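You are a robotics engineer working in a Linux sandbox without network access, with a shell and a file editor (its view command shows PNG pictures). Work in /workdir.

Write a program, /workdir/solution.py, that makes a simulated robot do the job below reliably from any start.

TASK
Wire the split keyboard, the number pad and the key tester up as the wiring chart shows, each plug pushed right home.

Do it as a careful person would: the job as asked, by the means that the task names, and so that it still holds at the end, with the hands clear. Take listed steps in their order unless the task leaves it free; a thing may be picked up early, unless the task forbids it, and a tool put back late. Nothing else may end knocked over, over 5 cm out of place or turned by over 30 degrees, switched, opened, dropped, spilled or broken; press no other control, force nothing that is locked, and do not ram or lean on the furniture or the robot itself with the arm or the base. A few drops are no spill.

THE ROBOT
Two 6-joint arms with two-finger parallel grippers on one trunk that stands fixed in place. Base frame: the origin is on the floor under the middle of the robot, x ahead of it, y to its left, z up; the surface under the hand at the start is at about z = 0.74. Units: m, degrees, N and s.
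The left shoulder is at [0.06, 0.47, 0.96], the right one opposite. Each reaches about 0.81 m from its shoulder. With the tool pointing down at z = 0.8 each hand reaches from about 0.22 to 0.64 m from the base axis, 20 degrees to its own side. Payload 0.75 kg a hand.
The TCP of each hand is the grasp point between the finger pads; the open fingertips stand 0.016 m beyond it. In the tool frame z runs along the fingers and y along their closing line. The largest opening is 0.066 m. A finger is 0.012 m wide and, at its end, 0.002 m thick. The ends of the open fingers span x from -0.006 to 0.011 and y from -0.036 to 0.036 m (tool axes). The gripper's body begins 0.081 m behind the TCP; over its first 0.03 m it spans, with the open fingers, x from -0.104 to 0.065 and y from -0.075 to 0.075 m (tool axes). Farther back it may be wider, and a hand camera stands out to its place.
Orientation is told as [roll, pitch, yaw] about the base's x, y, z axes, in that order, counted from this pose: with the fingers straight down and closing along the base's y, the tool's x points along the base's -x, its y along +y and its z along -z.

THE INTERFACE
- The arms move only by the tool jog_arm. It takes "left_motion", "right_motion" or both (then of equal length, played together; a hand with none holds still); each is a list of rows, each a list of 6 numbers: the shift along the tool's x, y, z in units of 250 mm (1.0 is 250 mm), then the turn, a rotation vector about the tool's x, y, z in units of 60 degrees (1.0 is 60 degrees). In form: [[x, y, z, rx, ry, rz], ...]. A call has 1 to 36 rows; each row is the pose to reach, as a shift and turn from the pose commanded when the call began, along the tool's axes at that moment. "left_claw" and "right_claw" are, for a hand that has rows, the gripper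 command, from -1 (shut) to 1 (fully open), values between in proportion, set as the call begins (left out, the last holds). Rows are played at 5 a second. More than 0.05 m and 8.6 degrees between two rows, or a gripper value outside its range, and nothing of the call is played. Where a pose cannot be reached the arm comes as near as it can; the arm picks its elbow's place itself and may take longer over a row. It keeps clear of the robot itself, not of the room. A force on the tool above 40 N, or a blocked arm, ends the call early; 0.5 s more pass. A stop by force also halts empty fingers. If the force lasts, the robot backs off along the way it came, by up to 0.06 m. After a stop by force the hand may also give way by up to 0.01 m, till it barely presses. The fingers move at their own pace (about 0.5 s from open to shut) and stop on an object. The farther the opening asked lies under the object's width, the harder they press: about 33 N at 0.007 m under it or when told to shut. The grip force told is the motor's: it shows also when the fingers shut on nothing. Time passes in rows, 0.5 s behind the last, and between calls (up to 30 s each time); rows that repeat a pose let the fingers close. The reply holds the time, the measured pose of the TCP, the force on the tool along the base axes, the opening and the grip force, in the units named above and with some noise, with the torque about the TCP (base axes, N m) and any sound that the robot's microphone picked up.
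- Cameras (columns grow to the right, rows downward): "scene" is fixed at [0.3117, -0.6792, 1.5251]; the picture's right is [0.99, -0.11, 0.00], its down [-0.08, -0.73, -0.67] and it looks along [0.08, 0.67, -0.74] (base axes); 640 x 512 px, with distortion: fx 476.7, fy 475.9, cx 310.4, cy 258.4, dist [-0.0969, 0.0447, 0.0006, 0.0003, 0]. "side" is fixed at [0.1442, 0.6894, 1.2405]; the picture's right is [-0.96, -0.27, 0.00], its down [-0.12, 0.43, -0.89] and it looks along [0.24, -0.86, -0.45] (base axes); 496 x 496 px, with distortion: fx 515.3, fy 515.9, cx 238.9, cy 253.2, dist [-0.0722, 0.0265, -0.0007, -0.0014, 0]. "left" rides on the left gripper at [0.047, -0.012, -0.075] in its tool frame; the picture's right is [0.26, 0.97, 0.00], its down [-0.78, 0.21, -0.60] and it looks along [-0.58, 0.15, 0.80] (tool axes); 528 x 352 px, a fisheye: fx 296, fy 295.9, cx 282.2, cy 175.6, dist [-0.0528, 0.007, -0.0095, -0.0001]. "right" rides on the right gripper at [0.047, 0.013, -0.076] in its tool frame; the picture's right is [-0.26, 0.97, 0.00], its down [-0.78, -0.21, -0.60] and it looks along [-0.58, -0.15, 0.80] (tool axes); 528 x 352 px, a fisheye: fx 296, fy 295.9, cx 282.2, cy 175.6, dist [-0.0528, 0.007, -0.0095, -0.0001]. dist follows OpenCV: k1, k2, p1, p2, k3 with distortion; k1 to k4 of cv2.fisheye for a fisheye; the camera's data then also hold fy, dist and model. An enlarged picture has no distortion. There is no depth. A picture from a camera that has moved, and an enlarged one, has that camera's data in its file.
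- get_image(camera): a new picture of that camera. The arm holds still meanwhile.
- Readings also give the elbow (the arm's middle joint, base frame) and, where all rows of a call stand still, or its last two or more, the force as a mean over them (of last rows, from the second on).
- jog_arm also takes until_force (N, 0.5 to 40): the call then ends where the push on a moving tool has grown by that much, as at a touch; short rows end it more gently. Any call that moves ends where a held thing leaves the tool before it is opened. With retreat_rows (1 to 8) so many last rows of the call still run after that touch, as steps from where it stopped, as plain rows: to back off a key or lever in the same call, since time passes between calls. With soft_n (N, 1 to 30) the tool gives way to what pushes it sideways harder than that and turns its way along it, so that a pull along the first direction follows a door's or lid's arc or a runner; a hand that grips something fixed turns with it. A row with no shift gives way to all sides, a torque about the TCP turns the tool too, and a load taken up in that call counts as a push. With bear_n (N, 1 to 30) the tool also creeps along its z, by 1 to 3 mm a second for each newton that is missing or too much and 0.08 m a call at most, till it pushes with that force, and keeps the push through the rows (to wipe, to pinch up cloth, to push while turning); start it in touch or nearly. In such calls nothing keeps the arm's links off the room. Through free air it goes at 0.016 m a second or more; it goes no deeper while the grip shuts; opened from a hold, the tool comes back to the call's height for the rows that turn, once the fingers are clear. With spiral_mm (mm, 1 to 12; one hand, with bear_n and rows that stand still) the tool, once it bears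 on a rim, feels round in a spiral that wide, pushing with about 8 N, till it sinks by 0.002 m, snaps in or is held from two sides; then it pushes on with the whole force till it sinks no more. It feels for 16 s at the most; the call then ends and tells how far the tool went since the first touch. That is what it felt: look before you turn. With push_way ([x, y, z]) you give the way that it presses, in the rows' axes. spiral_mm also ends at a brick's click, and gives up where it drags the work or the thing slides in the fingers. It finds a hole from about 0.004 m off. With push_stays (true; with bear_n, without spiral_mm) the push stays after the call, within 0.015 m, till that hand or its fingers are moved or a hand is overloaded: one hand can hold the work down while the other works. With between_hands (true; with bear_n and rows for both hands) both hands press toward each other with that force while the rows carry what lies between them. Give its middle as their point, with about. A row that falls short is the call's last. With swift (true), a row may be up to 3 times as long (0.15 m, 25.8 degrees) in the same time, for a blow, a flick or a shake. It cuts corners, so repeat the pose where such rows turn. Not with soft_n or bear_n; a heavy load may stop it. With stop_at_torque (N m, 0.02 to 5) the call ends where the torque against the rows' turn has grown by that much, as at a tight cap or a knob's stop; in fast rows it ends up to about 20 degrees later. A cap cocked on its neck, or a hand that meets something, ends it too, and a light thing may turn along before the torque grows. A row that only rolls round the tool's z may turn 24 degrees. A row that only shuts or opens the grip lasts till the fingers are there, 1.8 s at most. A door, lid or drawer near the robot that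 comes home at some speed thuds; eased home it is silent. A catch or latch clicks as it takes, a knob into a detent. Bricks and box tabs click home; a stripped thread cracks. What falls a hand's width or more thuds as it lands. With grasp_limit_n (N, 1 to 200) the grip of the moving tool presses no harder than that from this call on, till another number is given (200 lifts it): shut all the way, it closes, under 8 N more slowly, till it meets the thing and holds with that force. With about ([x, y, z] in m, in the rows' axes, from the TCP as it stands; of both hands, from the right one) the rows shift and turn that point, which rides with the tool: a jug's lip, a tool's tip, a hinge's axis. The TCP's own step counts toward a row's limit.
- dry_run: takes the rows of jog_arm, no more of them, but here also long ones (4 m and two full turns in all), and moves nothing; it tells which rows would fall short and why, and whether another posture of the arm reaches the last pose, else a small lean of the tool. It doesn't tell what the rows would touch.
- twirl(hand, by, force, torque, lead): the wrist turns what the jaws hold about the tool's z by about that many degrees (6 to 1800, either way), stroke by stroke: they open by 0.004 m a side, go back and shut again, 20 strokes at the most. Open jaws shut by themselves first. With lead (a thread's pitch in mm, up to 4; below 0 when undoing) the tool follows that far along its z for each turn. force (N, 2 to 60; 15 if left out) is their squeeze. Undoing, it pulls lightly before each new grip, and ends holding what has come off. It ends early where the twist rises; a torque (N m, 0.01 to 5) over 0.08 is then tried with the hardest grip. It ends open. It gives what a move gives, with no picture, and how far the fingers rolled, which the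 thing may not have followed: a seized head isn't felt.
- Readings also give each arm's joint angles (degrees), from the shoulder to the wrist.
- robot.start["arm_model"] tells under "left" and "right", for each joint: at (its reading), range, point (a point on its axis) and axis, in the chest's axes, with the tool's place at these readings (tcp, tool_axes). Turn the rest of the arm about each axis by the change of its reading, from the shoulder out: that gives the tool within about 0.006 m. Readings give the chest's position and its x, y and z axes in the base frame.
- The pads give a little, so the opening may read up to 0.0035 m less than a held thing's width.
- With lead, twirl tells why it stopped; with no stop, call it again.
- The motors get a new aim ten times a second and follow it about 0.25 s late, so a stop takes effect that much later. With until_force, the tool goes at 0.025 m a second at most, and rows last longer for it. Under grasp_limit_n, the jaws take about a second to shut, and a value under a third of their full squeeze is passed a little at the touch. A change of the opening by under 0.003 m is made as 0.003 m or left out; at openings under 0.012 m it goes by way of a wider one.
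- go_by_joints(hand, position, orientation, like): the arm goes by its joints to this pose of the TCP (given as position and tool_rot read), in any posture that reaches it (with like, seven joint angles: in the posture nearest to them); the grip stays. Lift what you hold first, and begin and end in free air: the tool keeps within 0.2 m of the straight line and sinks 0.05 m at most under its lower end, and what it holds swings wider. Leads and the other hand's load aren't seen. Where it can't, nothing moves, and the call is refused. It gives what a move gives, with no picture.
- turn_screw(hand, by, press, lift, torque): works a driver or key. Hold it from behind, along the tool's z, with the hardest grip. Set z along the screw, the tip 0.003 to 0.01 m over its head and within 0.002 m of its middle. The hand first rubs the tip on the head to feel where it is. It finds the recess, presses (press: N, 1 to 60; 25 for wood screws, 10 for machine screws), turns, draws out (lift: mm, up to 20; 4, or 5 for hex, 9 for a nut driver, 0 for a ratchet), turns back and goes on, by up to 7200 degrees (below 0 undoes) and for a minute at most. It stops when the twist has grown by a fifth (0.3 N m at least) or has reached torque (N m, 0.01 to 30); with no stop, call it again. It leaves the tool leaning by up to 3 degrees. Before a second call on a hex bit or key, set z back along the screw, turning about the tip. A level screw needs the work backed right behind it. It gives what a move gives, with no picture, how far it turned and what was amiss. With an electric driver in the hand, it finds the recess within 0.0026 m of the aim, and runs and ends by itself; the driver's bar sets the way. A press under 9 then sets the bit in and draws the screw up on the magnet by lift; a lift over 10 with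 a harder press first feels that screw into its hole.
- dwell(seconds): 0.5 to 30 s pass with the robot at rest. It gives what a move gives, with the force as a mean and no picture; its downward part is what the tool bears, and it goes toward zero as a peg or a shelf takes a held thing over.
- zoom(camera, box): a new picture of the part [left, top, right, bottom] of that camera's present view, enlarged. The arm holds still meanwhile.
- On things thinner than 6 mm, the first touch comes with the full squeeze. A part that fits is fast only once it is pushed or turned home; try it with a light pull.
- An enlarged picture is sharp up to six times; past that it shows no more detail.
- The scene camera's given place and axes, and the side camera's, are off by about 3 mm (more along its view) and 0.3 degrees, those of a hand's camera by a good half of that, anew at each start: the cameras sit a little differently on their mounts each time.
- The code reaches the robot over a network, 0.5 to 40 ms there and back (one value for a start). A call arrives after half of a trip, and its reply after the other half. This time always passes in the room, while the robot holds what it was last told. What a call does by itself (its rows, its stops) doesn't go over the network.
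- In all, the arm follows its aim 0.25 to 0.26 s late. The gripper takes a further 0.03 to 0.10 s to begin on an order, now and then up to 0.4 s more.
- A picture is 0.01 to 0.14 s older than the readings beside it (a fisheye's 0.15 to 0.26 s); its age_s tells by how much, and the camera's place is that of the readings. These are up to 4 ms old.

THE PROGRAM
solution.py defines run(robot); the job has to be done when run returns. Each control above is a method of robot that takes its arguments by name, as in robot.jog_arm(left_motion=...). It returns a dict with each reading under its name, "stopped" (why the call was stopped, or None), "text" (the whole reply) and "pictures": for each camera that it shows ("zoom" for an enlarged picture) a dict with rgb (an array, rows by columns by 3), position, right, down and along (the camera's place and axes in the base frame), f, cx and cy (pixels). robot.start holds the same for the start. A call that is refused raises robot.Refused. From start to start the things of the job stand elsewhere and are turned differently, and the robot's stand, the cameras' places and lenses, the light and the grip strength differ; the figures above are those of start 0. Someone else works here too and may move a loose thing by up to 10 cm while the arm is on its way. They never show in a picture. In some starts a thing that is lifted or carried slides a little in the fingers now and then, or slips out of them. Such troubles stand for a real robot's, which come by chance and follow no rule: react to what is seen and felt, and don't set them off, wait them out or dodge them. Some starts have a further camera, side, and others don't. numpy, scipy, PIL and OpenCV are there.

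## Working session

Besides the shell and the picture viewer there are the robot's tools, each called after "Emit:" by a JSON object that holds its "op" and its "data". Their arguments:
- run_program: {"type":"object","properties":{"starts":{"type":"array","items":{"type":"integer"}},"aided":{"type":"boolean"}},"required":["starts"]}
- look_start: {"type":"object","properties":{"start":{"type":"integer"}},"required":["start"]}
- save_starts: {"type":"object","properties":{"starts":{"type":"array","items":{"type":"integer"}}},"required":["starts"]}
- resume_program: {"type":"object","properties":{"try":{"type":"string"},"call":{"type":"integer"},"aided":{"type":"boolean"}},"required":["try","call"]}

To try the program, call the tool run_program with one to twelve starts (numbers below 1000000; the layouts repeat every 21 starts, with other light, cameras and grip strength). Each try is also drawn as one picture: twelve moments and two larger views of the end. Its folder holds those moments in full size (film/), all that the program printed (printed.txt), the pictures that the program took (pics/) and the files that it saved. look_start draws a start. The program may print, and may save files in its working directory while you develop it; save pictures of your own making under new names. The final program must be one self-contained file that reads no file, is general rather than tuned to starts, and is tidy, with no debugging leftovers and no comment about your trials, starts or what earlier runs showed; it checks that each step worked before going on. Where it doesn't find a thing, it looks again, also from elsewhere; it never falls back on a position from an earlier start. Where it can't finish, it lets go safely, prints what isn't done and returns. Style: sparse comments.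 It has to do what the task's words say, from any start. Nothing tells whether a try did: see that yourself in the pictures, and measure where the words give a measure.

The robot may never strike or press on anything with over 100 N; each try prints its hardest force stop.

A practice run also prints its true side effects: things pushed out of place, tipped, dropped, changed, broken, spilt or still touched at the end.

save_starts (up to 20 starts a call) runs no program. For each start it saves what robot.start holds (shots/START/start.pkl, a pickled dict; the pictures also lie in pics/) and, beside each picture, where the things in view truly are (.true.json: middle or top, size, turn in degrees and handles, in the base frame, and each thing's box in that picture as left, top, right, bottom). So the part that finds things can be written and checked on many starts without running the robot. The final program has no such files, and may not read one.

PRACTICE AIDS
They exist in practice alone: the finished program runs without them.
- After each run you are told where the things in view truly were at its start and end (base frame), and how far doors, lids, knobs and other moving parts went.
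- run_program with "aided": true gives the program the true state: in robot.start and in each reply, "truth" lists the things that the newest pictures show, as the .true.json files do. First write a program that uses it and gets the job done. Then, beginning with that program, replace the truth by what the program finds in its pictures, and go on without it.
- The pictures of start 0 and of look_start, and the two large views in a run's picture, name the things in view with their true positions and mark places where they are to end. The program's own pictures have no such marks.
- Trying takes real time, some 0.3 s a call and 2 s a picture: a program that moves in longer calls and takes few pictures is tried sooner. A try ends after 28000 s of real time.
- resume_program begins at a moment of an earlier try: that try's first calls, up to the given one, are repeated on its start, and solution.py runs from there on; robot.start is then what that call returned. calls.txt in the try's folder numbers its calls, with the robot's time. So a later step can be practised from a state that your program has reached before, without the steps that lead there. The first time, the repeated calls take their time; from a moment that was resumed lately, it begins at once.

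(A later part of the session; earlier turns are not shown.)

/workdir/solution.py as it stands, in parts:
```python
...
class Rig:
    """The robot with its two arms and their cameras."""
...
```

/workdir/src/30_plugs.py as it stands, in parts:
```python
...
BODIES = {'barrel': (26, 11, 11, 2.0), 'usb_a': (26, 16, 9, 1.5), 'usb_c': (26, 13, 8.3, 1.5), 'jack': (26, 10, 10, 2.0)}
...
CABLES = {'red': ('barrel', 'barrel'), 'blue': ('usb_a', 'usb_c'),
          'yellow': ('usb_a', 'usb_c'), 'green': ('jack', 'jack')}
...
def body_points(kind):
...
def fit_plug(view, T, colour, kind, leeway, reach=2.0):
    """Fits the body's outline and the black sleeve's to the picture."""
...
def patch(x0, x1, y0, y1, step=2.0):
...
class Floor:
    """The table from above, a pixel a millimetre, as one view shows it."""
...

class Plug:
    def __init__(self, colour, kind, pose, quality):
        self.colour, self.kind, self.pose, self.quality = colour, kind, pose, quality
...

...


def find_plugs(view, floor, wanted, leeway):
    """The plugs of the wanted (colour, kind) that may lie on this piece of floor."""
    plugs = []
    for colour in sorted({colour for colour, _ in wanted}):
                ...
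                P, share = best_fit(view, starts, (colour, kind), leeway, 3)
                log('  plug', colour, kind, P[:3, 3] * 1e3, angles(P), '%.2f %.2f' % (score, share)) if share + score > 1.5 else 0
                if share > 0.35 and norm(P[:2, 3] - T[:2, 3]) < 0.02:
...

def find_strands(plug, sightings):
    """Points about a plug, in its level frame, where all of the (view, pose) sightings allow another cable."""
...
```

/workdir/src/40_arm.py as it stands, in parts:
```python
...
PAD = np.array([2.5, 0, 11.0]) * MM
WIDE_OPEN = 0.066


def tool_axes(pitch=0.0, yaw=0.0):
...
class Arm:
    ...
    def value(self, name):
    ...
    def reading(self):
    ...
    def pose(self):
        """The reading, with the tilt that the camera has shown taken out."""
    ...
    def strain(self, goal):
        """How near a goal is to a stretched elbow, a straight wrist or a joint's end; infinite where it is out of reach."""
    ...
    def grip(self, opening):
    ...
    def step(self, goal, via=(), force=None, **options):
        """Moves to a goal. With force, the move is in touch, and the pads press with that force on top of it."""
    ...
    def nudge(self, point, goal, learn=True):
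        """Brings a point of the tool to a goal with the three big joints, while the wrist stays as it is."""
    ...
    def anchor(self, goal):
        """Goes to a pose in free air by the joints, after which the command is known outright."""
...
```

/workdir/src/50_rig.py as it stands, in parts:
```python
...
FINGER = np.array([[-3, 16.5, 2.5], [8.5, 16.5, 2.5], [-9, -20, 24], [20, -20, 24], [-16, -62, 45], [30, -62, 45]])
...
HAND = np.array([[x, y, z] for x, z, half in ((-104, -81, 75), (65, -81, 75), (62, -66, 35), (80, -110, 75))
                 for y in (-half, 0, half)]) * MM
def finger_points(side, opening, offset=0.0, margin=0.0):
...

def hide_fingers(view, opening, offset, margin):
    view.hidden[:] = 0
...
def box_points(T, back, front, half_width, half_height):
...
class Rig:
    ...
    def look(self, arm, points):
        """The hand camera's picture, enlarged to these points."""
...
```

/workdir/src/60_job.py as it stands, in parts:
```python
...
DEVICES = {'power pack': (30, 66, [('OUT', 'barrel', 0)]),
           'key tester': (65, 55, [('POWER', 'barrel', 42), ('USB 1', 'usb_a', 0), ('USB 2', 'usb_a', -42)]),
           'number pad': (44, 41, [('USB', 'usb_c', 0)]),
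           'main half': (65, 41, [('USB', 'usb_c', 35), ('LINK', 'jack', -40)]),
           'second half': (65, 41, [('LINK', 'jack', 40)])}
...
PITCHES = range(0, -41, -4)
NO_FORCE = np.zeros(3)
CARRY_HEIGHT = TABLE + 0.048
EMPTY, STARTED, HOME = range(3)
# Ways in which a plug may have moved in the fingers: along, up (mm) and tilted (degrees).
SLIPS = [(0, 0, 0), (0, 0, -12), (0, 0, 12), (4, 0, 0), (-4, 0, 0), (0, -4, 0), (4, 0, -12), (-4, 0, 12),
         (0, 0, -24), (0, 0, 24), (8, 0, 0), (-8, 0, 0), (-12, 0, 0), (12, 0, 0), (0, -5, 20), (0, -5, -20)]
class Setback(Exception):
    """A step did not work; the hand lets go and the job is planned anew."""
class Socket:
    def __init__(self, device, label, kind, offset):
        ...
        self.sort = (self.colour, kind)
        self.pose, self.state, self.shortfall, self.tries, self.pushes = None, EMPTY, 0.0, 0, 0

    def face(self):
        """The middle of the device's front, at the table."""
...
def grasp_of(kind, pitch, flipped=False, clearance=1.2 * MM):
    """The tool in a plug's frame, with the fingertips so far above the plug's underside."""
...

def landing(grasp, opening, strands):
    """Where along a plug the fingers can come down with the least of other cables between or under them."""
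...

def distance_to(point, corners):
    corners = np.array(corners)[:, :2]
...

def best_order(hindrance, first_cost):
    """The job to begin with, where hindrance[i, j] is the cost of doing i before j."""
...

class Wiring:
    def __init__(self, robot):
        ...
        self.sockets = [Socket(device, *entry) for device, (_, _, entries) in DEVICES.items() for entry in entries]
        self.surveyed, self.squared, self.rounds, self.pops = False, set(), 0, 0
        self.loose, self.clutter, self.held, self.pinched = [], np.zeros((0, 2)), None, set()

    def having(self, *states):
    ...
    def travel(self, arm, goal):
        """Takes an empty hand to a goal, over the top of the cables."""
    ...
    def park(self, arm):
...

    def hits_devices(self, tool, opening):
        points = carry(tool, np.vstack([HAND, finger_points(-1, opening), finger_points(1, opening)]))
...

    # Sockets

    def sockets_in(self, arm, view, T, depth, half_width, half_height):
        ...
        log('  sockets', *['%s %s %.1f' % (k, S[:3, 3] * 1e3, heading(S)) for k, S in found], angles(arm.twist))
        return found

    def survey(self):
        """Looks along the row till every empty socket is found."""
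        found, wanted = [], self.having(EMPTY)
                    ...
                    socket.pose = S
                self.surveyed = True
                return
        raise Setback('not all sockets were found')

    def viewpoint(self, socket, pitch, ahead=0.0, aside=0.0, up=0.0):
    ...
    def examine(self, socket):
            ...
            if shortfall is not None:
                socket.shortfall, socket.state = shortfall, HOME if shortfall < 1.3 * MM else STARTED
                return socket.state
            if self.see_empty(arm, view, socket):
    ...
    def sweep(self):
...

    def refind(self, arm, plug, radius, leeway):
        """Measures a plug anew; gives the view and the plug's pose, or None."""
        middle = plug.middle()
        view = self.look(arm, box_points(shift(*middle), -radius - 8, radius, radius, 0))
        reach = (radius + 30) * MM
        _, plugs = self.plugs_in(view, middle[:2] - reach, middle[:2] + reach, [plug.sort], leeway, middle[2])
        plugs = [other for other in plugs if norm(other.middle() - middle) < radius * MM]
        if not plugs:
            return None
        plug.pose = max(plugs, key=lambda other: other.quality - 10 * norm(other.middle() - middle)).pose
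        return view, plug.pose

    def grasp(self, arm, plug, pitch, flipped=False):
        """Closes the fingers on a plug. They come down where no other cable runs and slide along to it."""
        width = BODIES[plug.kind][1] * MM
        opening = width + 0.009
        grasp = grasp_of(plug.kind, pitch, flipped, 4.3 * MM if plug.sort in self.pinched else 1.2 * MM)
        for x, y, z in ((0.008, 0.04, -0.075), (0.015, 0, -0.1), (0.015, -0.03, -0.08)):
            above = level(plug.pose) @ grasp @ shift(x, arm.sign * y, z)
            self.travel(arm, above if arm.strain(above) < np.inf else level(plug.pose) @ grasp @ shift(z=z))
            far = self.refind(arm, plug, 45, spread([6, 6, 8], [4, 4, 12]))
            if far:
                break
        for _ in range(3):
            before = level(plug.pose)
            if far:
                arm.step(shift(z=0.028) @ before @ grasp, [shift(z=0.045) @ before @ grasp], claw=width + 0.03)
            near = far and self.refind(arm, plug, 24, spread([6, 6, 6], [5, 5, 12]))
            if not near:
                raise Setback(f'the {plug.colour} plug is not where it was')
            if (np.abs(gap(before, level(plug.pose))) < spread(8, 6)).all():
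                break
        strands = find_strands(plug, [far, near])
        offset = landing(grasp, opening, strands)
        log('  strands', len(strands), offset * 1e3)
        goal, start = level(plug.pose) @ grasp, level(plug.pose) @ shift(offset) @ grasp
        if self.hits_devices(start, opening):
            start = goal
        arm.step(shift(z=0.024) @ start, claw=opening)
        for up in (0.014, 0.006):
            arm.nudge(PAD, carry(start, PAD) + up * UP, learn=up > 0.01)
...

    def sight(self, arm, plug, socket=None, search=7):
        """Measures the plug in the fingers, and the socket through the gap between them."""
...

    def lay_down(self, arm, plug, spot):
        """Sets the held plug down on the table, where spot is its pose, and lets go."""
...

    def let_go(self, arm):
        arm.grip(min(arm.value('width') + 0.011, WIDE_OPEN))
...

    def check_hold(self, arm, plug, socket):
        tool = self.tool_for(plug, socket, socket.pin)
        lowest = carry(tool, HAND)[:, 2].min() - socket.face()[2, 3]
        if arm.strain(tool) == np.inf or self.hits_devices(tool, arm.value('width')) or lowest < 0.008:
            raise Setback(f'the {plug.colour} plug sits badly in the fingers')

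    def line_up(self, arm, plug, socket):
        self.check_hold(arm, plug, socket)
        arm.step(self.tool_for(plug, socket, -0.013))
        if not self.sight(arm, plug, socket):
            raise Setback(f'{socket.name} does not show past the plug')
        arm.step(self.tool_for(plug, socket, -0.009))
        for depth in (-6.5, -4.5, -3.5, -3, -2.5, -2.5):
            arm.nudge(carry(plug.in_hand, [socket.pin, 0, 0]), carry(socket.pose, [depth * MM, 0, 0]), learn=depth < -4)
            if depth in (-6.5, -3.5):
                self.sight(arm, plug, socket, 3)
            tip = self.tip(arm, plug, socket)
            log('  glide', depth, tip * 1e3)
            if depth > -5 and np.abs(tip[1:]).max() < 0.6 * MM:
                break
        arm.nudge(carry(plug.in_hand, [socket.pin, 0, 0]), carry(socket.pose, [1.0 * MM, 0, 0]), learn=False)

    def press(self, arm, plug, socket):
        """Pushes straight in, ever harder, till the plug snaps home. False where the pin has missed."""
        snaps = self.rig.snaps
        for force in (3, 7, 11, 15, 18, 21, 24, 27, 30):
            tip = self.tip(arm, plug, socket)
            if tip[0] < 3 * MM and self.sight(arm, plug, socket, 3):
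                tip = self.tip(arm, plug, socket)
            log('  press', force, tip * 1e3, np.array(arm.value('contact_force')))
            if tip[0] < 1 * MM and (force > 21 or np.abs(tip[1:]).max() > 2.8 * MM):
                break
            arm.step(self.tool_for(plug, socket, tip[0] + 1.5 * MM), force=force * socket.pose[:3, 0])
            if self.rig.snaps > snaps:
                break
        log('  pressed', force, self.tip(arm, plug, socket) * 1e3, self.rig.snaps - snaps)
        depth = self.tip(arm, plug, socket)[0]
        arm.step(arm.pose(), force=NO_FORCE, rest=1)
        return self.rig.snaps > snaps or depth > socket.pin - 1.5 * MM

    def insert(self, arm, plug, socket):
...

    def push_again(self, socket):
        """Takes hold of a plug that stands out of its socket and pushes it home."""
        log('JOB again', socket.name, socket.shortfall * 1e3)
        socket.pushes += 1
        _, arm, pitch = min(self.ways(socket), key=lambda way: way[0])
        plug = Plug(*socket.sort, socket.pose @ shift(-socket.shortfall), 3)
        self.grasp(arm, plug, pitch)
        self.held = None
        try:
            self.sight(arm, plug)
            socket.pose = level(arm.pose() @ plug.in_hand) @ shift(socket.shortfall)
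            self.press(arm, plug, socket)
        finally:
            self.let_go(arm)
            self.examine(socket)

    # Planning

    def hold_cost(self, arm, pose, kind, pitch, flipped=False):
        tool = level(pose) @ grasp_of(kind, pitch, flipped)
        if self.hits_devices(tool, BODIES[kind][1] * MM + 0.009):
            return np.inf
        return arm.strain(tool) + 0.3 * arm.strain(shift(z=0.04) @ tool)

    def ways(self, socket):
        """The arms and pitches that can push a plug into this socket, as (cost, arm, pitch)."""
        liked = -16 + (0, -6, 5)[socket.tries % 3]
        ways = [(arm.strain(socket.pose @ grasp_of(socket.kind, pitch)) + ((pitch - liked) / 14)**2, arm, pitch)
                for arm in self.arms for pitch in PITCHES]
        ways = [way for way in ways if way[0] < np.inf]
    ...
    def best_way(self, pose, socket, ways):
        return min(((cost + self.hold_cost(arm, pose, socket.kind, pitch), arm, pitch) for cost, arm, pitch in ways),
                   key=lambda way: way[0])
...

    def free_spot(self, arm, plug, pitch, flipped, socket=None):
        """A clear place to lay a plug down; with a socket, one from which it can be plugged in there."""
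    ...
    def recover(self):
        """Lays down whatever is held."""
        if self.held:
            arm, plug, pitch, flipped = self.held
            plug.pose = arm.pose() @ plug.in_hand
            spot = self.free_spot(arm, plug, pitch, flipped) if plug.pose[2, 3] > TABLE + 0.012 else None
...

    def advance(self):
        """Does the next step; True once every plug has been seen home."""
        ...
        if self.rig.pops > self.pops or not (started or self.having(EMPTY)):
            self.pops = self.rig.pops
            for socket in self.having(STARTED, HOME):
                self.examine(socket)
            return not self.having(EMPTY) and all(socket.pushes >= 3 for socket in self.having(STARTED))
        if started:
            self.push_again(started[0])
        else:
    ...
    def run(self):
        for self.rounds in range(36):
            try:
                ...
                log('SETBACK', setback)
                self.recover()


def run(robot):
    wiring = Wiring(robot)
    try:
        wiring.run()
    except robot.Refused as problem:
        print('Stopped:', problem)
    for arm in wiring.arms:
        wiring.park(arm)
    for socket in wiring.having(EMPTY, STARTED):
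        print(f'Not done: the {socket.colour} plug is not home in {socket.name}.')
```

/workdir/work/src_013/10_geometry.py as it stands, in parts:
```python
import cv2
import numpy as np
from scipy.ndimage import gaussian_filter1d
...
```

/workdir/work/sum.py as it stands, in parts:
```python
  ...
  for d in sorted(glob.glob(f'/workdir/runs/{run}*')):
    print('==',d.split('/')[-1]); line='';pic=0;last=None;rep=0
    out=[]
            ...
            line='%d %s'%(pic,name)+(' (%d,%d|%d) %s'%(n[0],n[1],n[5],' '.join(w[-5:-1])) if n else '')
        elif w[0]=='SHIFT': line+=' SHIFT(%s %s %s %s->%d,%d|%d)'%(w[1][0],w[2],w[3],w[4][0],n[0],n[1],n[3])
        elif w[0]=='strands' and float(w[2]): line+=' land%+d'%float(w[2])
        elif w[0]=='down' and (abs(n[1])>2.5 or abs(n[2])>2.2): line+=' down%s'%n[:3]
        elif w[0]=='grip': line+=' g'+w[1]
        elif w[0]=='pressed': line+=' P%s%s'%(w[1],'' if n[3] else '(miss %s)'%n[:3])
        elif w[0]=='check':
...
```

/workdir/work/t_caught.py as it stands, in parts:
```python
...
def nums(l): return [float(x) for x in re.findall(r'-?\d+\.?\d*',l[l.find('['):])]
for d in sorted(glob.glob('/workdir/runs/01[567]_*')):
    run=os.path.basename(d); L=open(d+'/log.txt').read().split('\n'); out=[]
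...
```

```bash
cd /workdir && cp -r src work/src_017 && python3 - <<'E'
import re
def sub(path, old, new, count=1):
    s=open(path).read()
    assert s.count(old)>=1, old
    assert count!=1 or s.count(old)==1, ('many',old)
    open(path,'w').write(s.replace(old,new))
P='src/30_plugs.py'
sub(P,'''class Plug:
''','''    def cord_of(self, plug):
        """Frames along a plug's cord, every 5 mm, with x towards the plug."""
        mask = cv2.GaussianBlur(self.masks[plug.colour].astype(np.float32), (0, 0), 1.2)
        T, frames = level(plug.pose) @ shift(-0.034), []
        T[2, 3] = self.height
        for _ in range(18):
            turns = [T @ frame(euler(yaw=yaw)) for yaw in range(-40, 41, 5)]
            ahead = np.array([carry(O, np.outer([-3, -6, -9, -12], EYE[0]) * MM)[:, :2] for O in turns])
            fits = sample(mask, (ahead - self.low) / MM).mean(1) - np.abs(np.arange(-40, 41, 5)) / 250
            T = turns[fits.argmax()] @ shift(-0.005)
            if fits.max() > 0.5:
                frames.append(T)
        return frames


class Plug:
''')
sub(P,'''        return found


    def cord_of''','''        return found

    def cord_of''')
sub(P,'''def find_plugs(view, floor, wanted, leeway):
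    """The plugs of the wanted (colour, kind) that may lie on this piece of floor."""
''','''def fit_rolled(view, T, sort):
    """Fits a plug that its cable holds tilted or on edge."""
    period = 90 if sort[1] in ROUND else 180
    fits = [fit_plug(view, T @ frame(euler(roll)), *sort, spread(6, [15, 8, 12]), 3)
            for roll in np.array([-0.25, 0.25, 0.5]) * period]
    P, share = max(fits, key=lambda fit: fit[1])
    return P @ frame(euler(-period * round(angles(P)[0] / period))), share


def find_plugs(view, floor, wanted, leeway):
    """The plugs of the wanted (colour, kind) that may lie on this piece of floor."""
''')
sub(P,'''                log('  plug',''','''                if share < 0.8 and score > 1.1 and view.scale(T) > 2.5:
                    rolled, better = fit_rolled(view, T, (colour, kind))
                    if better > share + 0.1:
                        P, share = rolled, better
                log('  plug',''')

P='src/50_rig.py'
sub(P,'''def hide_fingers(''','''def hand_points(opening):
    return np.vstack([HAND, finger_points(-1, opening), finger_points(1, opening)])


def in_fingers(tool, opening, points, outer=False):
    """Which points lie between the fingers or under their tips; with outer, also those under their backs."""
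    x, y, z = carry(inv(tool), points).T / MM
    low, high, thickness = (np.interp(-z, -FINGER[::2, 1], part) for part in (FINGER[::2, 0], FINGER[1::2, 0], FINGER[::2, 2]))
    return (x > low - 2) & (x < high + 2) & (np.abs(y) < opening / 2 / MM + (thickness + 1 if outer else 3))


def hide_fingers(''')

P='src/60_job.py'
s=open(P).read()
a=s.index('def landing('); b=s.index('def distance_to(')
s=s[:a]+'''def stance(plug):
    """A plug's pose, leaning only as far as the fingers need to follow it; level where it stands on edge."""
    roll, pitch, yaw = angles(plug.pose)
    roll = np.sign(roll) * np.clip(abs(roll) - 7, 0, 26) * (abs(roll) < 42 or plug.kind in ROUND)
    return frame(euler(roll, np.sign(pitch) * np.clip(abs(pitch) - 4, 0, 14), yaw), plug.pose[:3, 3])


def landing(grasp, opening, strands):
    """Where along a plug the fingers can come down with the least of other cables caught, and how much that is."""
    caught = {offset: in_fingers(shift(offset) @ grasp, opening, strands).sum() for offset in np.arange(-30, 13, 6) * MM}
    offset = min(caught, key=lambda offset: caught[offset] + abs(offset) / MM)
    return offset, caught[offset]


'''+s[b:]
a=s.index('def best_order('); b=s.index('class Wiring')
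s=s[:a]+s[b:]
open(P,'w').write(s)
sub(P,'''EMPTY, STARTED, HOME = range(3)
''','''EMPTY, STARTED, HOME = range(3)
SEATED = np.vstack([np.insert(patch(-26, 0, -6, 6, 4), 2, 5, 1), np.insert(patch(-50, -26, 0, 0, 4), 2, 2, 1)]) * MM
''')
sub(P,'''        self.pose, self.state, self.shortfall, self.tries, self.pushes = None, EMPTY, 0.0, 0, 0
''','''        self.pose, self.state, self.shortfall, self.snapped = None, EMPTY, 0.0, False
        self.tries = self.pushes = 0
''')
sub(P,'''        self.loose, self.clutter, self.held, self.pinched = [], np.zeros((0, 2)), None, set()
''','''        self.loose, self.clutter, self.held, self.fumbles = [], np.zeros((0, 2)), None, Counter()
''')
s=open(P).read()
a=s.index('    def hits_devices('); b=s.index('    # Sockets')
s=s[:a]+'''    def obstructed(self, tool, opening):
        """Whether the hand would meet the table, a device or a plug that is in."""
        points = carry(tool, hand_points(opening))
        for socket in self.sockets:
            half_width, height, _ = DEVICES[socket.device]
            x, y, z = carry(inv(socket.face()), points).T / MM
            if ((x > -1.5) & (np.abs(y) < half_width + 8) & (z < height + 8)).any():
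                return True
            if socket.state != EMPTY and in_fingers(tool, opening, carry(socket.pose, SEATED), True).any():
                return True
        return points[:len(HAND), 2].min() < TABLE + 0.008

'''+s[b:]

a=s.index('    def refind('); b=s.index('    def sight(')
s=s[:a]+'''    def refind(self, arm, plug, radius, leeway):
        """Measures a plug anew; gives the view and the plug's pose, or None."""
        middle = plug.middle()
        view = self.look(arm, box_points(shift(*middle), -radius - 8, radius, radius, 0))
        reach = (radius + 30) * MM
        _, plugs = self.plugs_in(view, middle[:2] - reach, middle[:2] + reach, [plug.sort], leeway, middle[2])
        plugs = [other for other in plugs if norm(other.middle() - middle) < radius * MM]
        if not plugs:
            return None
        plug.pose = max(plugs, key=lambda other: other.quality - 10 * norm(other.middle() - middle)).pose
        return view, plug.pose

    def fumble(self, plug, what, weight=1):
        self.fumbles[plug.sort] += weight
        return Setback(f'the {plug.colour} plug {what}')

    def hover(self, arm, plug, grasp):
        """Brings the open fingers over a plug; gives the far and the near sighting of it."""
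        for x, y, z in ((0.008, 0.04, -0.075), (0.015, 0, -0.1), (0.015, -0.03, -0.08)):
            above = level(plug.pose) @ grasp @ shift(x, arm.sign * y, z)
            self.travel(arm, above if arm.strain(above) < np.inf else level(plug.pose) @ grasp @ shift(z=z))
            far = self.refind(arm, plug, 45, spread([6, 6, 8], [4, 4, 12]))
            if far:
                break
        else:
            raise self.fumble(plug, 'is not where it was')
        for _ in range(3):
            before = level(plug.pose)
            arm.step(shift(z=0.028) @ before @ grasp, [shift(z=0.045) @ before @ grasp], claw=0.044)
            leeway = spread(6, [5, 5, 12])
            near = self.refind(arm, plug, 24, leeway) or self.refind(arm, plug, 40, leeway)
            if not near:
                raise self.fumble(plug, 'does not show from near by')
            if (np.abs(gap(before, level(plug.pose))) < spread(8, 6)).all():
                break
        return far, near

    def close_on(self, arm, start, goal, opening):
        """Lowers the fingers at start, slides them over the table to goal and shuts them; gives the width held."""
        arm.step(shift(z=0.024) @ start, claw=opening)
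        for up in (0.014, 0.006):
            arm.nudge(PAD, carry(start, PAD) + up * UP, learn=up > 0.01)
        way = carry(goal, PAD) - carry(start, PAD)
        for part in np.linspace(0, 1, 2 + int(norm(way) / 0.012)) if norm(way) > MM else ():
            arm.nudge(PAD, carry(start, PAD) + part * way + 1.5 * MM * UP, learn=False)
        arm.nudge(PAD, carry(goal, PAD), learn=False)
        miss = carry(arm.pose(), PAD) - carry(goal, PAD)
        log('  down', miss * 1e3, np.array(arm.value('contact_force')))
        if miss[2] > 1.2 * MM:
            arm.nudge(PAD, carry(goal, PAD) + (miss[2] + 0.8 * MM) * UP, learn=False)
        arm.grip(0)
        log('  grip', '%.1f' % (arm.value('width') * 1e3), arm.value('grip_force'))
        return arm.value('width') + PAD_GIVE

    def grasp(self, arm, plug, pitch, flipped=False):
        """Closes the fingers on a plug. Tells whether they hold it by its sides, and whether a cable lies across it."""
        width = BODIES[plug.kind][1] * MM
        opening, clearance = width + 0.009, (4.3 if self.fumbles[plug.sort] else 1.2) * MM
        grasp = grasp_of(plug.kind, pitch, flipped, clearance)
        strands = find_strands(plug, self.hover(arm, plug, grasp))
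        offset, caught = landing(grasp, opening, strands)
        log('  strands', len(strands), offset * 1e3, caught, angles(plug.pose))
        if caught > 200 and self.fumbles[plug.sort] < 3:
            raise self.fumble(plug, 'lies under a cable', 2)
        goal, roll = stance(plug) @ grasp, angles(plug.pose)[0]
        floor = carry(plug.pose, body_points(plug.kind))[:, 2].min() + 0.7 * MM
        goal = goal @ shift(z=min(0, carry(goal, hand_points(opening))[:, 2].min() - floor))
        start = shift(*level(plug.pose)[:3, 0] * offset) @ goal
        held = self.close_on(arm, goal if self.obstructed(start, opening) else start, goal, opening)
        square = abs(held - width) < 1.0 * MM
        if not square and (abs(roll) < 15 or not 0.007 < held < width + 0.003):
            self.let_go(arm)
            raise self.fumble(plug, 'was not gripped cleanly')
        plug.in_hand = inv(arm.pose()) @ stance(plug)
        plug.in_hand[1, 3] = arm.finger_offset
        if held < width - 1.0 * MM:
            # Held on edge: it is to be let go rolled over, a little above the table.
            plug.in_hand = plug.in_hand @ inv(frame(euler(-38 * np.sign(roll)), 0.012 * UP))
        return square, offset < -MM

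    def lift(self, arm, plug, back):
        """Draws what is held back along the table and raises it."""
        start = shift(*back + 0.004 * UP) @ arm.pose()
        arm.step(shift(-0.008, 0, max(0.016, CARRY_HEIGHT - 0.004 - plug.pose[2, 3])) @ start,
                 [start] if norm(back) else [], force=NO_FORCE, pace=0.015)
        if not arm.anchored:
            arm.anchor(shift(z=0.02) @ arm.reading())

    def pick(self, arm, plug, socket, pitch, flipped=False):
        square, from_under = self.grasp(arm, plug, pitch, flipped)
        self.held, self.fumbles[plug.sort] = (arm, plug, socket), 0
        self.lift(arm, plug, level(plug.pose)[:3, 0] * -0.025 * from_under)
        return square

    def pinches(self, arm, view, plug):
        """Tool poses that take a plug's cord, as (cost, pose, the cord's way to the plug)."""
        floor = Floor(view, plug.middle()[:2] - 0.13, plug.middle()[:2] + 0.13, TABLE + 3 * MM)
        marks = np.insert(floor.points[floor.coloured], 2, floor.height, 1)
        for T in floor.cord_of(plug)[1:]:
            x, y, _ = carry(inv(T), marks).T / MM
            crowd = ((np.abs(x) < 11) & (np.abs(y) > 4) & (np.abs(y) < 15)).sum()
            for pitch, flipped in product((0, -8, -16, -24), (0, 1)):
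                R = tool_axes(pitch, heading(T) + 180 * flipped)
                tool = frame(R, T[:3, 3] - R @ [2.5 * MM, 0, 16 * MM] - MM * UP)
                cost = crowd / 10 + norm(T[:3, 3] - plug.middle()) / 0.03 + self.hold_cost(arm, tool, 0.02)
                if cost < np.inf:
                    yield cost, tool, T[:3, 0]

    def drag(self, plug, socket):
        """Pulls a plug out of a tight place by its cord."""
        log('DRAG', plug.colour)
        x, y, _ = plug.middle()
        arm = self.arms[int(y + 0.03 * (-1)**socket.tries < 0)]
        above = frame(tool_axes(-6), [min(x - 0.06, 0.41), y, TABLE + 0.12])
        self.fumbles[plug.sort] += 1
        for radius in (85, 70):
            self.travel(arm, above)
            sighting = self.refind(arm, plug, radius, spread(8, [4, 4, 12]))
            pinches = list(self.pinches(arm, sighting[0], plug)) if sighting else []
            if not pinches:
                raise Setback(f'the {plug.colour} cord cannot be taken')
            cost, tool, way = min(pinches, key=lambda pinch: pinch[0])
            log('  pinch', '%.1f' % cost, tool[:3, 3] * 1e3, angles(tool @ frame(FINGERS_DOWN)))
            above = tool @ shift(z=-0.055)
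        if not 0.002 < self.close_on(arm, tool, tool, 0.02) < 0.006:
            self.let_go(arm)
            raise Setback(f'the {plug.colour} cord was not gripped cleanly')
        plug.in_hand = inv(arm.pose()) @ level(plug.pose)
        self.held, self.fumbles[plug.sort] = (arm, plug, socket), 0
        self.lift(arm, plug, -0.04 * unit(way + EYE[0] * (1.1 - way[0])))
        self.put_down()

'''+s[b:]

a=s.index('    def lay_down('); b=s.index('    def let_go(')
s=s[:a]+'''    def put_down(self):
        """Lays the held plug on the table, where it can be taken up again, and lets go."""
        arm, plug, socket = self.held
        plug.pose = arm.pose() @ plug.in_hand
        spot = self.free_spot(arm, plug, socket)
        if spot is None:
            spot = shift(0, 0, TABLE + 0.006 - plug.pose[2, 3]) @ shift(-0.03) @ plug.pose
        log('  lay', spot[:3, 3] * 1e3, heading(spot))
        tool = spot @ inv(plug.in_hand)
        arm.step(shift(z=0.003) @ tool, [shift(-0.012, 0, 0.01) @ arm.pose(), shift(z=CARRY_HEIGHT - spot[2, 3]) @ tool],
                 force=NO_FORCE, pace=0.02)
        plug.pose = spot
        self.let_go(arm)

'''+s[b:]

a=s.index('    def check_hold('); b=s.index('    def push_again(')
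s=s[:a]+'''    def check_hold(self, arm, plug, socket):
        tool = self.tool_for(plug, socket, socket.pin)
        x, _, z = carry(inv(socket.face()) @ tool, hand_points(arm.value('width'))).T
        if arm.strain(tool) == np.inf or z.min() < 0.002 or ((x > -0.001) & (z < 0.072)).any():
            raise Setback(f'the {plug.colour} plug sits badly in the fingers')

    def line_up(self, arm, plug, socket):
        """Brings the pin up to the hole, once the socket has shown past the plug."""
        seen = self.sight(arm, plug, socket, 10)
        for depth in (-0.013, -0.03, -0.02, -0.013):
            self.check_hold(arm, plug, socket)
            arm.step(self.tool_for(plug, socket, depth))
            seen = self.sight(arm, plug, socket, 7 if seen else 14) or seen
            if seen and depth == -0.013:
                break
        if not seen:
            raise Setback(f'{socket.name} does not show past the plug')
        arm.step(self.tool_for(plug, socket, -0.009))
        for depth in (-6.5, -4.5, -3.5, -3, -2.5):
            arm.nudge(carry(plug.in_hand, [socket.pin, 0, 0]), carry(socket.pose, [depth * MM, 0, 0]), learn=depth < -4)
            if depth in (-6.5, -3.5):
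                self.sight(arm, plug, socket, 3)
            tip = self.tip(arm, plug, socket)
            log('  glide', depth, tip * 1e3)
            if depth > -5 and np.abs(tip[1:]).max() < 0.8 * MM:
                break
        arm.nudge(carry(plug.in_hand, [socket.pin, 0, 0]), carry(socket.pose, [1.0 * MM, 0, 0]), learn=False)

    def enter(self, arm, plug, socket):
        """Steers the pin over the plate under a light push till it sinks in; gives that push, or None."""
        push, aside = 0.0, np.zeros(2)
        for _ in range(14):
            self.sight(arm, plug, socket, 4)
            depth, *miss = self.tip(arm, plug, socket) / MM
            log('  enter %.0f' % push, aside, np.r_[depth, miss], np.array(arm.value('contact_force')))
            if depth > 1.0 and norm(miss) < 3:
                return push
            if norm(miss) > 6 or push > 18:
                break
            off = np.abs(miss) > 0.5
            aside = np.where(off, aside * (aside * miss < 0) - np.clip(0.5 * np.array(miss), -1, 1), aside / 2)
            push += 3.0 if push < 3 or norm(miss) < 1.1 else 1.5 * (depth < -1.2) + 0.4
            arm.step(self.tool_for(plug, socket, (depth + 1.5) * MM), force=socket.pose[:3, :3] @ np.r_[push, aside])
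        return None

    def press(self, arm, plug, socket, push):
        """Pushes straight in, ever harder, till the plug snaps home."""
        for force in (7, 11, 15, 18, 21, 24, 27, 30):
            if force > push and self.rig.snaps == self.snaps:
                depth = self.tip(arm, plug, socket)[0]
                arm.step(self.tool_for(plug, socket, depth + 1.5 * MM), force=force * socket.pose[:3, 0])
                push = force
        socket.snapped = self.rig.snaps > self.snaps
        log('  pressed', '%d' % push, self.tip(arm, plug, socket) * 1e3, int(socket.snapped))
        socket.state = HOME if socket.snapped else STARTED
        arm.step(arm.pose(), force=NO_FORCE, rest=1)

    def insert(self, arm, plug, socket):
        self.sight(arm, plug)
        self.check_hold(arm, plug, socket)
        before = self.tool_for(plug, socket, -0.022)
        above = shift(-0.008, 0, CARRY_HEIGHT - TABLE - SOCKET_HEIGHTS[socket.kind]) @ before
        if not arm.step(before, [above], pace=0.025):
            raise Setback('the hand was stopped on its way')
        self.snaps = self.rig.snaps
        for _ in range(4):
            self.line_up(arm, plug, socket)
            push = self.enter(arm, plug, socket)
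            if push is not None:
                self.press(arm, plug, socket, push)
                return self.let_go(arm)
            log('  missed')
            arm.step(shift(*socket.pose[:3, 0] * -0.016) @ arm.pose(), force=NO_FORCE)
        raise Setback(f'the plug did not go into {socket.name}')

'''+s[b:]

a=s.index('    def push_again('); b=s.index('    def ways(')
s=s[:a]+'''    def push_again(self, socket):
        """Takes hold of a plug that stands out of its socket and pushes it home."""
        log('JOB again', socket.name, socket.shortfall * 1e3)
        socket.pushes += 1
        _, arm, pitch = min(self.ways(socket), key=lambda way: way[0])
        plug = Plug(*socket.sort, socket.pose @ shift(-socket.shortfall), 3)
        try:
            grasp = grasp_of(plug.kind, pitch)
            self.hover(arm, plug, grasp)
            goal = stance(plug) @ grasp
            self.close_on(arm, goal, goal, BODIES[plug.kind][1] * MM + 0.009)
            plug.in_hand = inv(arm.pose()) @ stance(plug)
            self.sight(arm, plug)
            socket.pose = level(arm.pose() @ plug.in_hand) @ shift(socket.shortfall)
            self.snaps = self.rig.snaps
            self.press(arm, plug, socket, 0)
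        finally:
            self.let_go(arm)
            self.examine(socket)

    # Planning

    def hold_cost(self, arm, tool, opening):
        return np.inf if self.obstructed(tool, opening) else arm.strain(tool) + 0.3 * arm.strain(shift(z=0.04) @ tool)

    def grasp_cost(self, arm, pose, kind, pitch, flipped=False):
        return self.hold_cost(arm, level(pose) @ grasp_of(kind, pitch, flipped), BODIES[kind][1] * MM + 0.009)

'''+s[b:]

a=s.index('    def free_spot('); b=s.index('    def advance(')
s=s[:a]+'''    def free_spot(self, arm, plug, socket):
        """A clear place to lay a held plug down, from which it can be plugged into its socket."""
        front = min(other.pose[0, 3] for other in self.sockets)
        ways, here, facing, spots = self.ways(socket), plug.middle(), heading(plug.pose), []
        yaws = (0, -40, 40) if abs(facing) < 90 else np.sign(facing) * np.array([0, 40, 80, 120])
        for back, aside, yaw in product((0.045, 0.07, 0.095, 0.12), np.arange(-0.2, 0.201, 0.02), yaws):
            middle = np.array([front - back - 0.013, here[1] + aside, TABLE + BODIES[plug.kind][2] / 2 * MM])
            spot = frame(euler(yaw=yaw), middle) @ shift(0.013)
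            crowd = (np.abs(self.clutter - middle[:2]) < [0.03, 0.022]).all(1).sum()
            cost = (5 * norm(middle - here) + 12 * abs(middle[1] - socket.pose[1, 3]) + min(crowd / 12, 4) + abs(yaw) / 20
                    + 4 * any(self.blocks(spot, other) for other in self.having(EMPTY)))
            if self.sockets[-1].pose[1, 3] - 0.08 < middle[1] < self.sockets[0].pose[1, 3]:
                spots.append((cost, spot))
        best = (np.inf, None)
        for cost, spot in sorted(spots, key=lambda item: item[0]):
            if cost < best[0]:
                cost += self.hold_cost(arm, spot @ inv(plug.in_hand), BODIES[plug.kind][1] * MM + 0.011)
            if cost < best[0]:
                best = min(best, (cost + 2 * min(self.best_way(spot, socket, ways)[0], 8), spot), key=lambda item: item[0])
        return best[1]

    def shift_plug(self, plug, socket):
        """Moves a plug to a better place on the table."""
        holds = [(self.grasp_cost(arm, plug.pose, plug.kind, pitch, flipped) + ((pitch + 16) / 16)**2 + 3 * flipped,
                  k, pitch, flipped) for k, arm in enumerate(self.arms) for pitch in PITCHES for flipped in (False, True)]
        if min(holds)[0] == np.inf or self.fumbles[plug.sort] % 4 == 2:
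            return self.drag(plug, socket)
        _, k, pitch, flipped = min(holds)
        log('SHIFT', plug.colour, k, pitch, flipped)
        self.pick(self.arms[k], plug, socket, pitch, flipped)
        self.put_down()

    def twin(self, socket):
        return next(other for other in self.sockets if other.colour == socket.colour and other is not socket)

    def hindrance(self, job, later, jobs):
        """What it costs to do a job before another: its cable is laid over the other's plug, or the like."""
        (socket, plug), (other_socket, other) = job, later
        trail = [carry(socket.pose, [-0.055, 0, 0]), *carry(plug.pose, [[-0.055, 0, 0], [-0.11, 0, 0]])]
        cord = carry(other.pose, [[-0.035, 0, 0], [-0.11, 0, 0]])
        far_end = dict(jobs).get(self.twin(other_socket), self.twin(other_socket))
        start, *ends = (thing.pose[1, 3] > socket.pose[1, 3] for thing in (other, other_socket, far_end))
        hooked = plug.colour != other.colour and start not in ends
        return (4 * max(0, 1 - distance_to(other.middle(), trail) / 0.04) + 6 * self.blocks(other.pose, socket)
                + max(0, 1 - distance_to(carry(other_socket.pose, [-0.04, 0, 0]), trail) / 0.03)
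                + 2 * max(0, 1 - distance_to(plug.middle(), cord) / 0.025) + 3 * hooked)

    def jobs(self):
        """The empty sockets, each with its loose plug."""
        jobs = []
        for socket in self.having(EMPTY):
            mates = [plug for plug in self.loose if plug.sort == socket.sort and all(plug is not job[1] for job in jobs)]
            side = (socket.pose - self.twin(socket).pose)[1, 3]
            if mates:
                jobs.append((socket, max(mates, key=lambda plug: plug.middle()[1] * side)))
        if not jobs:
            raise Setback('no loose plug was found')
        return jobs

    def next_job(self, jobs):
        """The first job of the order, cable by cable, that tangles the cables least."""
        hindrance = np.array([[self.hindrance(job, later, jobs) for later in jobs] for job in jobs])
        cables = [ends for ends in ([k for k, job in enumerate(jobs) if job[0].colour == colour] for colour in CABLES) if ends]
        orders = [sum(ends, ()) for row in permutations(cables) for ends in product(*map(permutations, row))]

        def cost(order):
            socket, plug = jobs[order[0]]
            waiting = sum(order.index(ends[0]) for ends in cables if len(ends) == 1)
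            return (np.triu(hindrance[np.ix_(order, order)], 1).sum() + 4 * min(waiting, 3) + 2 * socket.tries
                    + 3 * max(0, 2.2 - plug.quality) + 0.02 * order[0])

        return jobs[min(orders, key=cost)[0]]

    def plug_next(self):
        self.sweep()
        jobs = self.jobs()
        socket, plug = self.next_job(jobs)
        cost, arm, pitch = self.best_way(plug.pose, socket, self.ways(socket))
        blockers = [job for job in jobs if job[1] is not plug and self.blocks(job[1].pose, socket)]
        log('JOB', socket.name, plug.pose[:3, 3] * 1e3, angles(plug.pose), '%.2f' % plug.quality, arm.side, pitch, '%.1f' % cost, len(blockers))
        socket.tries += 1
        if blockers or cost > 6 + socket.tries or self.fumbles[plug.sort] % 4 == 2:
            self.shift_plug(*(blockers[0] if blockers else (socket, plug))[::-1])
            socket.tries -= 1
            return
        self.locate(arm, socket, pitch)
        if socket.device in self.squared:
            if not self.pick(arm, plug, socket, pitch):
                return self.put_down()
            self.insert(arm, plug, socket)
            self.loose.remove(plug)
            self.examine(socket)

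'''+s[b:]
open(P,'w').write(s)
sub(P,"return min(((cost + self.hold_cost(arm, pose, socket.kind, pitch), arm, pitch)","return min(((cost + self.grasp_cost(arm, pose, socket.kind, pitch), arm, pitch)")
sub(P,'''                socket.shortfall, socket.state = shortfall, HOME if shortfall < 1.3 * MM else STARTED
''','''                socket.shortfall = shortfall
                socket.state = HOME if shortfall < (2.6 if socket.snapped else 1.3) * MM else STARTED
''')
sub(P,'''            self.pops = self.rig.pops
            for socket in self.having(STARTED, HOME):
                self.examine(socket)
''','''            for socket in self.having(STARTED, HOME):
                socket.snapped &= self.rig.pops == self.pops
                self.examine(socket)
            self.pops = self.rig.pops
''')
sub(P,'''                self.recover()
''','''                if self.held:
                    self.put_down()
''')
sub(P,"range(36)","range(48)")
sub(P,"self.surveyed, self.squared, self.rounds, self.pops = False, set(), 0, 0","self.surveyed, self.squared, self.rounds, self.snaps, self.pops = False, set(), 0, 0, 0")
sub(P,'''                self.surveyed = True
                return
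        raise Setback''','''                self.surveyed = True
                return
        self.surveyed = all(socket.pose is not None for socket in self.sockets)
        raise Setback''')
sub('src/40_arm.py','WIDE_OPEN = 0.066\n','PAD_GIVE = 1.1 * MM\nWIDE_OPEN = 0.066\n')
sub('src/10_geometry.py','import cv2\n','from collections import Counter\nfrom itertools import permutations, product\n\nimport cv2\n')
S='work/sum.py'
sub(S,"""line+=' SHIFT(%s %s %s %s->%d,%d|%d)'%(w[1][0],w[2],w[3],w[4][0],n[0],n[1],n[3])""","""line+=' SHIFT(%s %s %s %s)'%(w[1][0],w[2],w[3],w[4][0])
        elif w[0]=='DRAG': line+=' DRAG(%s)'%w[1][0]
        elif w[0]=='lay': line+=' lay(%d,%d|%d)'%(n[0],n[1],n[3])
        elif w[0]=='missed': line+=' MISS'
        elif w[0]=='enter': ent+=1""")
sub(S,"""elif w[0]=='strands' and float(w[2]): line+=' land%+d'%float(w[2])""","""elif w[0]=='strands': line+=(' land%+d/%s'%(float(w[2]),w[3]) if abs(float(w[2]))>1 or int(w[3])>50 else '')+(' roll%d/%d'%(n[0],n[1]) if abs(n[0])>9 or abs(n[1])>9 else ''); ent=0""")
sub(S,"""line+=' P%s%s'%(w[1],""","""line+=' e%d P%s%s'%(ent,w[1],""")
sub(S,"last=None;","last=None;ent=0;")
sub(S,"(abs(n[1])>2.5 or abs(n[2])>2.2)","(abs(n[1])>3 or abs(n[2])>4.2)")
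E
sh work/build.sh
```

```text
(no output)
```

```bash
cd /workdir && cat > work/ed.py <<'E'
def sub(path, old, new):
    s=open('/workdir/'+path).read()
    assert s.count(old)==1, (s.count(old),old)
    open('/workdir/'+path,'w').write(s.replace(old,new))
def between(path, a, b, new):
    s=open('/workdir/'+path).read()
    i=s.index(a); j=s.index(b,i+1) if b else len(s)
    open('/workdir/'+path,'w').write(s[:i]+new+s[j:])
J='src/60_job.py'
E
cd work && python3 - <<'E'
from ed import *
sub(J,'''    def fumble(self, plug, what, weight=1):
        self.fumbles[plug.sort] += weight
''','''    def fumble(self, plug, what):
        """Counts a failed grasp. After one, the plug is taken higher up; after two, it is pulled away by its cord."""
        self.fumbles[plug.sort] += 1
''')
sub(J,'''        if caught > 200 and self.fumbles[plug.sort] < 3:
            raise self.fumble(plug, 'lies under a cable', 2)
''','''        if caught > 200 and self.fumbles[plug.sort] < 2:
            self.fumbles[plug.sort] = 1
            raise self.fumble(plug, 'lies under a cable')
''')
sub(J,"(4.3 if self.fumbles[plug.sort] else 1.2)","(4.3 if self.fumbles[plug.sort] % 2 else 1.2)")
sub(J,'''        socket.state = HOME if socket.snapped else STARTED
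        arm.step(arm.pose(), force=NO_FORCE, rest=1)
''','''        arm.step(arm.pose(), force=NO_FORCE, rest=1)
        if not socket.snapped:
            self.sight(arm, plug, socket, 4)
        socket.shortfall = 0.0 if socket.snapped else max(0.0, socket.pin - self.tip(arm, plug, socket)[0])
        socket.state = HOME if socket.snapped else STARTED if socket.shortfall < socket.pin - 2 * MM else EMPTY
''')
sub(J,'''                self.press(arm, plug, socket, push)
                return self.let_go(arm)
''','''                self.press(arm, plug, socket, push)
            if socket.state != EMPTY:
                return self.let_go(arm)
''')
between(J,'def run(robot):',None,'''def run(robot):
    wiring = Wiring(robot)
    for step in (wiring.run, wiring.withdraw):
        try:
            step()
        except (Setback, robot.Refused) as problem:
            print('Stopped:', problem)
    for socket in wiring.having(EMPTY, STARTED):
        print(f'Not done: the {socket.colour} plug is not home in {socket.name}.')
''')
sub(J,'''                if self.held:
                    self.put_down()
''','''                if self.held:
                    self.put_down()

    def withdraw(self):
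        if self.held:
            self.put_down()
        for arm in self.arms:
            self.park(arm)
''')
E
cat >> dev.py <<'E'
_advance = Wiring.advance
def _dumping(self):
    robot, self.rig.robot, look, self.look = self.rig.robot, None, self.look, None
    plain = lambda o, skip=(): {k: v for k, v in vars(o).items() if k not in skip}
    if RESUME and not _last.get('resumed'):
        _last['resumed'] = 1
        d = pickle.load(open(RESUME, 'rb'))
        vars(self).update(d['w']); vars(self.rig).update(d['rig'])
        for o, v in zip(self.sockets + self.arms, d['s'] + d['a']): vars(o).update(v)
    else:
        pickle.dump(dict(w=plain(self, ('rig', 'arms', 'look', 'sockets', 'loose', 'held')), s=[plain(s) for s in self.sockets],
                         a=[plain(a, ('rig', 'wide')) for a in self.arms], rig=dict(snaps=self.rig.snaps, pops=self.rig.pops)), open('state_%04d.st' % _calls[0], 'wb'))
    self.rig.robot, self.look = robot, look
    log('ROUND', self.rounds, 'call', _calls[0])
    HOOK(self)
    return _advance(self)
Wiring.advance = _dumping
_rig_init = Rig.__init__
def _resuming(self, robot):
    if RESUME:
        class R: pass
        first = pickle.load(open(RESUME.rsplit('/', 1)[0] + '/first.st', 'rb'))
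        r = R(); r.start = first
        _rig_init(self, r)
        self.robot, self.reply = robot, {**first, **robot.start}
        _calls[0] = int(RESUME[-7:-3])
    else:
        first = dict(robot.start)
        _rig_init(self, robot)
    pickle.dump({k: v for k, v in first.items() if k != 'truth'}, open('first.st', 'wb'))
Rig.__init__ = _resuming
RESUME = None
def HOOK(w): pass
E
cat > build.sh <<'E'
# usage: build.sh [file with extra dev lines, e.g. RESUME='/workdir/runs/X/state_0123.st' or def HOOK(w)]
cd /workdir; cat src/[1-9]*.py work/dev.py $1 > solution.py; python3 -m pyflakes solution.py 2>/dev/null; python3 -c "import ast;ast.parse(open('solution.py').read())"
E
sh build.sh; cd ..
```

```text
(no output)
```

Emit:
{"op": "run_program", "data": {"starts": [1,4], "aided": true}}

```text
start 1: the program ran to its end; ended at 708 s after 604 calls; force stops 1, the hardest at 40 N; side effects: none; picture: runs/018_start1/film.png
truly, at the start (base frame, m): red cable middle [0.317, 0.312, 0.744]; red plug middle [0.391, 0.384, 0.745], turned -73.0 degrees; red plug middle [0.423, 0.296, 0.745], turned -72.0 degrees; yellow cable middle [0.333, 0.3, 0.743]; yellow plug middle [0.432, 0.341, 0.744], turned -96.0 degrees; yellow plug middle [0.42, 0.241, 0.744], turned -94.0 degrees; blue cable middle [0.301, 0.138, 0.742]; blue plug middle [0.441, 0.163, 0.744], turned -121.0 degrees; blue plug middle [0.341, 0.002, 0.744], turned -121.0 degrees; green cable middle [0.279, -0.249, 0.743]; green plug middle [0.365, -0.182, 0.745], turned -80.0 degrees; green plug middle [0.383, -0.28, 0.745], turned -80.0 degrees; power pack middle [0.544, 0.345, 0.773], turned -86.0 degrees; main keyboard half middle [0.536, -0.056, 0.761], turned -90.0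 degrees; key tester middle [0.538, 0.223, 0.767], turned -91.0 degrees; number pad middle [0.537, 0.079, 0.761], turned -87.0 degrees
truly, at the end (base frame, m): red cable middle [0.394, 0.284, 0.756]; red plug middle [0.484, 0.341, 0.767], turned -85.0 degrees; red plug middle [0.486, 0.262, 0.768], turned -86.0 degrees; yellow cable middle [0.41, 0.168, 0.756]; yellow plug middle [0.486, 0.18, 0.768], turned -90.0 degrees; yellow plug middle [0.483, 0.08, 0.755], turned -91.0 degrees; blue cable middle [0.387, 0.094, 0.748]; blue plug middle [0.486, 0.22, 0.768], turned -87.0 degrees; blue plug middle [0.485, -0.024, 0.755], turned -90.0 degrees; green cable middle [0.392, -0.134, 0.747]; green plug middle [0.488, -0.098, 0.755], turned -90.0 degrees; green plug middle [0.488, -0.173, 0.755], turned -90.0 degrees; power pack middle [0.547, 0.345, 0.773], turned -87.0 degrees; key tester middle [0.549, 0.221, 0.767], turned -90.0 degrees; second keyboard half middle [0.549, -0.213, 0.761], turned -90.0 degrees; number pad middle [0.548, 0.081, 0.761], turned -88.0 degrees

start 4: the program ran to its end; ended at 693 s after 568 calls; force stops 0; side effects: none; picture: runs/018_start4/film.png
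truly, at the start (base frame, m): red cable middle [0.362, 0.125, 0.744]; red plug middle [0.395, 0.218, 0.745], turned -57.0 degrees; red plug middle [0.477, 0.145, 0.745], turned -56.0 degrees; yellow cable middle [0.371, 0.113, 0.743]; yellow plug middle [0.473, 0.168, 0.744], turned -85.0 degrees; yellow plug middle [0.453, 0.071, 0.745], turned -80.0 degrees; blue cable middle [0.312, -0.022, 0.742]; blue plug middle [0.435, 0.037, 0.744], turned -109.0 degrees; blue plug middle [0.387, -0.146, 0.744], turned -108.0 degrees; green cable middle [0.35, -0.275, 0.743]; green plug middle [0.455, -0.245, 0.745], turned -102.0 degrees; green plug middle [0.435, -0.343, 0.745], turned -102.0 degrees; key tester middle [0.581, 0.167, 0.767], turned -93.0 degrees; power pack middle [0.598, 0.3, 0.773], turned -90.0 degrees; number pad middle [0.598, 0.036, 0.761], turned -90.0 degrees; main keyboard half middle [0.579, -0.103, 0.761], turned -85.0 degrees
truly, at the end (base frame, m): red cable middle [0.442, 0.255, 0.754]; red plug middle [0.536, 0.301, 0.768], turned -90.0 degrees; red plug middle [0.536, 0.209, 0.768], turned -89.0 degrees; yellow cable middle [0.442, 0.082, 0.75]; yellow plug middle [0.536, 0.126, 0.767], turned -90.0 degrees; yellow plug middle [0.535, 0.036, 0.755], turned -90.0 degrees; blue cable middle [0.44, 0.061, 0.752]; blue plug middle [0.536, 0.168, 0.768], turned -90.0 degrees; blue plug middle [0.534, -0.066, 0.755], turned -94.0 degrees; green cable middle [0.442, -0.188, 0.747]; green plug middle [0.538, -0.142, 0.755], turned -90.0 degrees; green plug middle [0.538, -0.236, 0.755], turned -90.0 degrees; power pack middle [0.598, 0.301, 0.773], turned -91.0 degrees; second keyboard half middle [0.599, -0.276, 0.761], turned -90.0 degrees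; key tester middle [0.599, 0.168, 0.767], turned -90.0 degrees
```

```bash
cd /workdir && python3 work/sum.py 018
```

```text
== 018_start1
23 key tester USB 1 (453,142|-33) 2.50 left -16 0.0 g14.9 e3 P15 c0.1
39 main half USB (357,-13|-34) 2.67 right -16 0.0 g12.0 e4 P18 c-0.0
55 number pad USB (438,228|-8) 2.69 left -16 0.0 g12.0 e5 P15 c0.1
71 key tester USB 2 (441,312|47) 2.47 left -16 0.0 land+6/1 g14.9 e3 P15 c-0.1
85 power pack OUT (374,324|43) 2.51 left -16 0.0 g10.1 e3 P18 c0.7
99 key tester POWER (450,221|32) 2.36 left -16 0.0 land+12/10 roll0/10 down[2.8, -1.0, 5.0] g9.8 <STOP@109 40N> e2 P30(miss [19.9, 5.0, 1.5]) c6.1
111 again key tester POWER 6.107457661612646 g10.1 e2 P24 c0.7
116 main half LINK (368,-171|12) 2.63 right -12 0.1 down[1.7, 0.4, 4.9] g8.9 e1 P15 c0.3
127 second half LINK (391,-272|-46) 2.60 right -16 0.0 g8.9 e2 P18 c0.2 c0.7 c0.9 c3.4 c-0.1 c0.1 c-0.0 c0.2 c0.2
146 again key tester USB 1 3.4079822430448 g14.9 e2 P30(miss [10.9, 0.2, 0.8]) c0.3 c0.7 c0.7 c0.3 c-0.1 c0.1 c-0.0 c0.2 c0.2
== 018_start4
24 key tester USB 2 (479,187|7) 2.56 left -16 0.0 land-18/25 g15.1 e2 P18 c0.3
38 number pad USB (466,89|19) 2.71 left -28 0.0 g11.9 e6 P15 c-0.0
57 power pack OUT (398,240|46) 2.60 left -16 0.0 g9.9 e3 P18 c0.3
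72 key tester POWER (489,113|-27) 2.41 left -16 0.0 g9.9 e2 P21 c0.4
85 key tester USB 1 (471,64|-5) 2.41 left -16 0.0 land-18/268 !!the blue plug lies under a cable
91 main half USB (392,-146|-17) 2.64 right -16 0.0 g11.9 e3 P15 c-0.1
105 key tester USB 1 (472,65|-7) 2.35 left -20 0.0 DRAG(b) g2.6 lay(426,165|0)
110 key tester USB 1 (347,241|69) 2.61 left -20 0.0 land-12/0 g15.1 e3 P21 c-0.0
124 main half LINK (457,-245|-13) 2.65 right -16 0.0 g9.0 e1 P18 c0.3
135 second half LINK (443,-344|-53) 2.28 right -16 0.0 g9.0 e2 P18 c0.2 c0.4 c0.5 c-0.0 c0.6 c-0.1 c0.4 c0.3 c0.2
```

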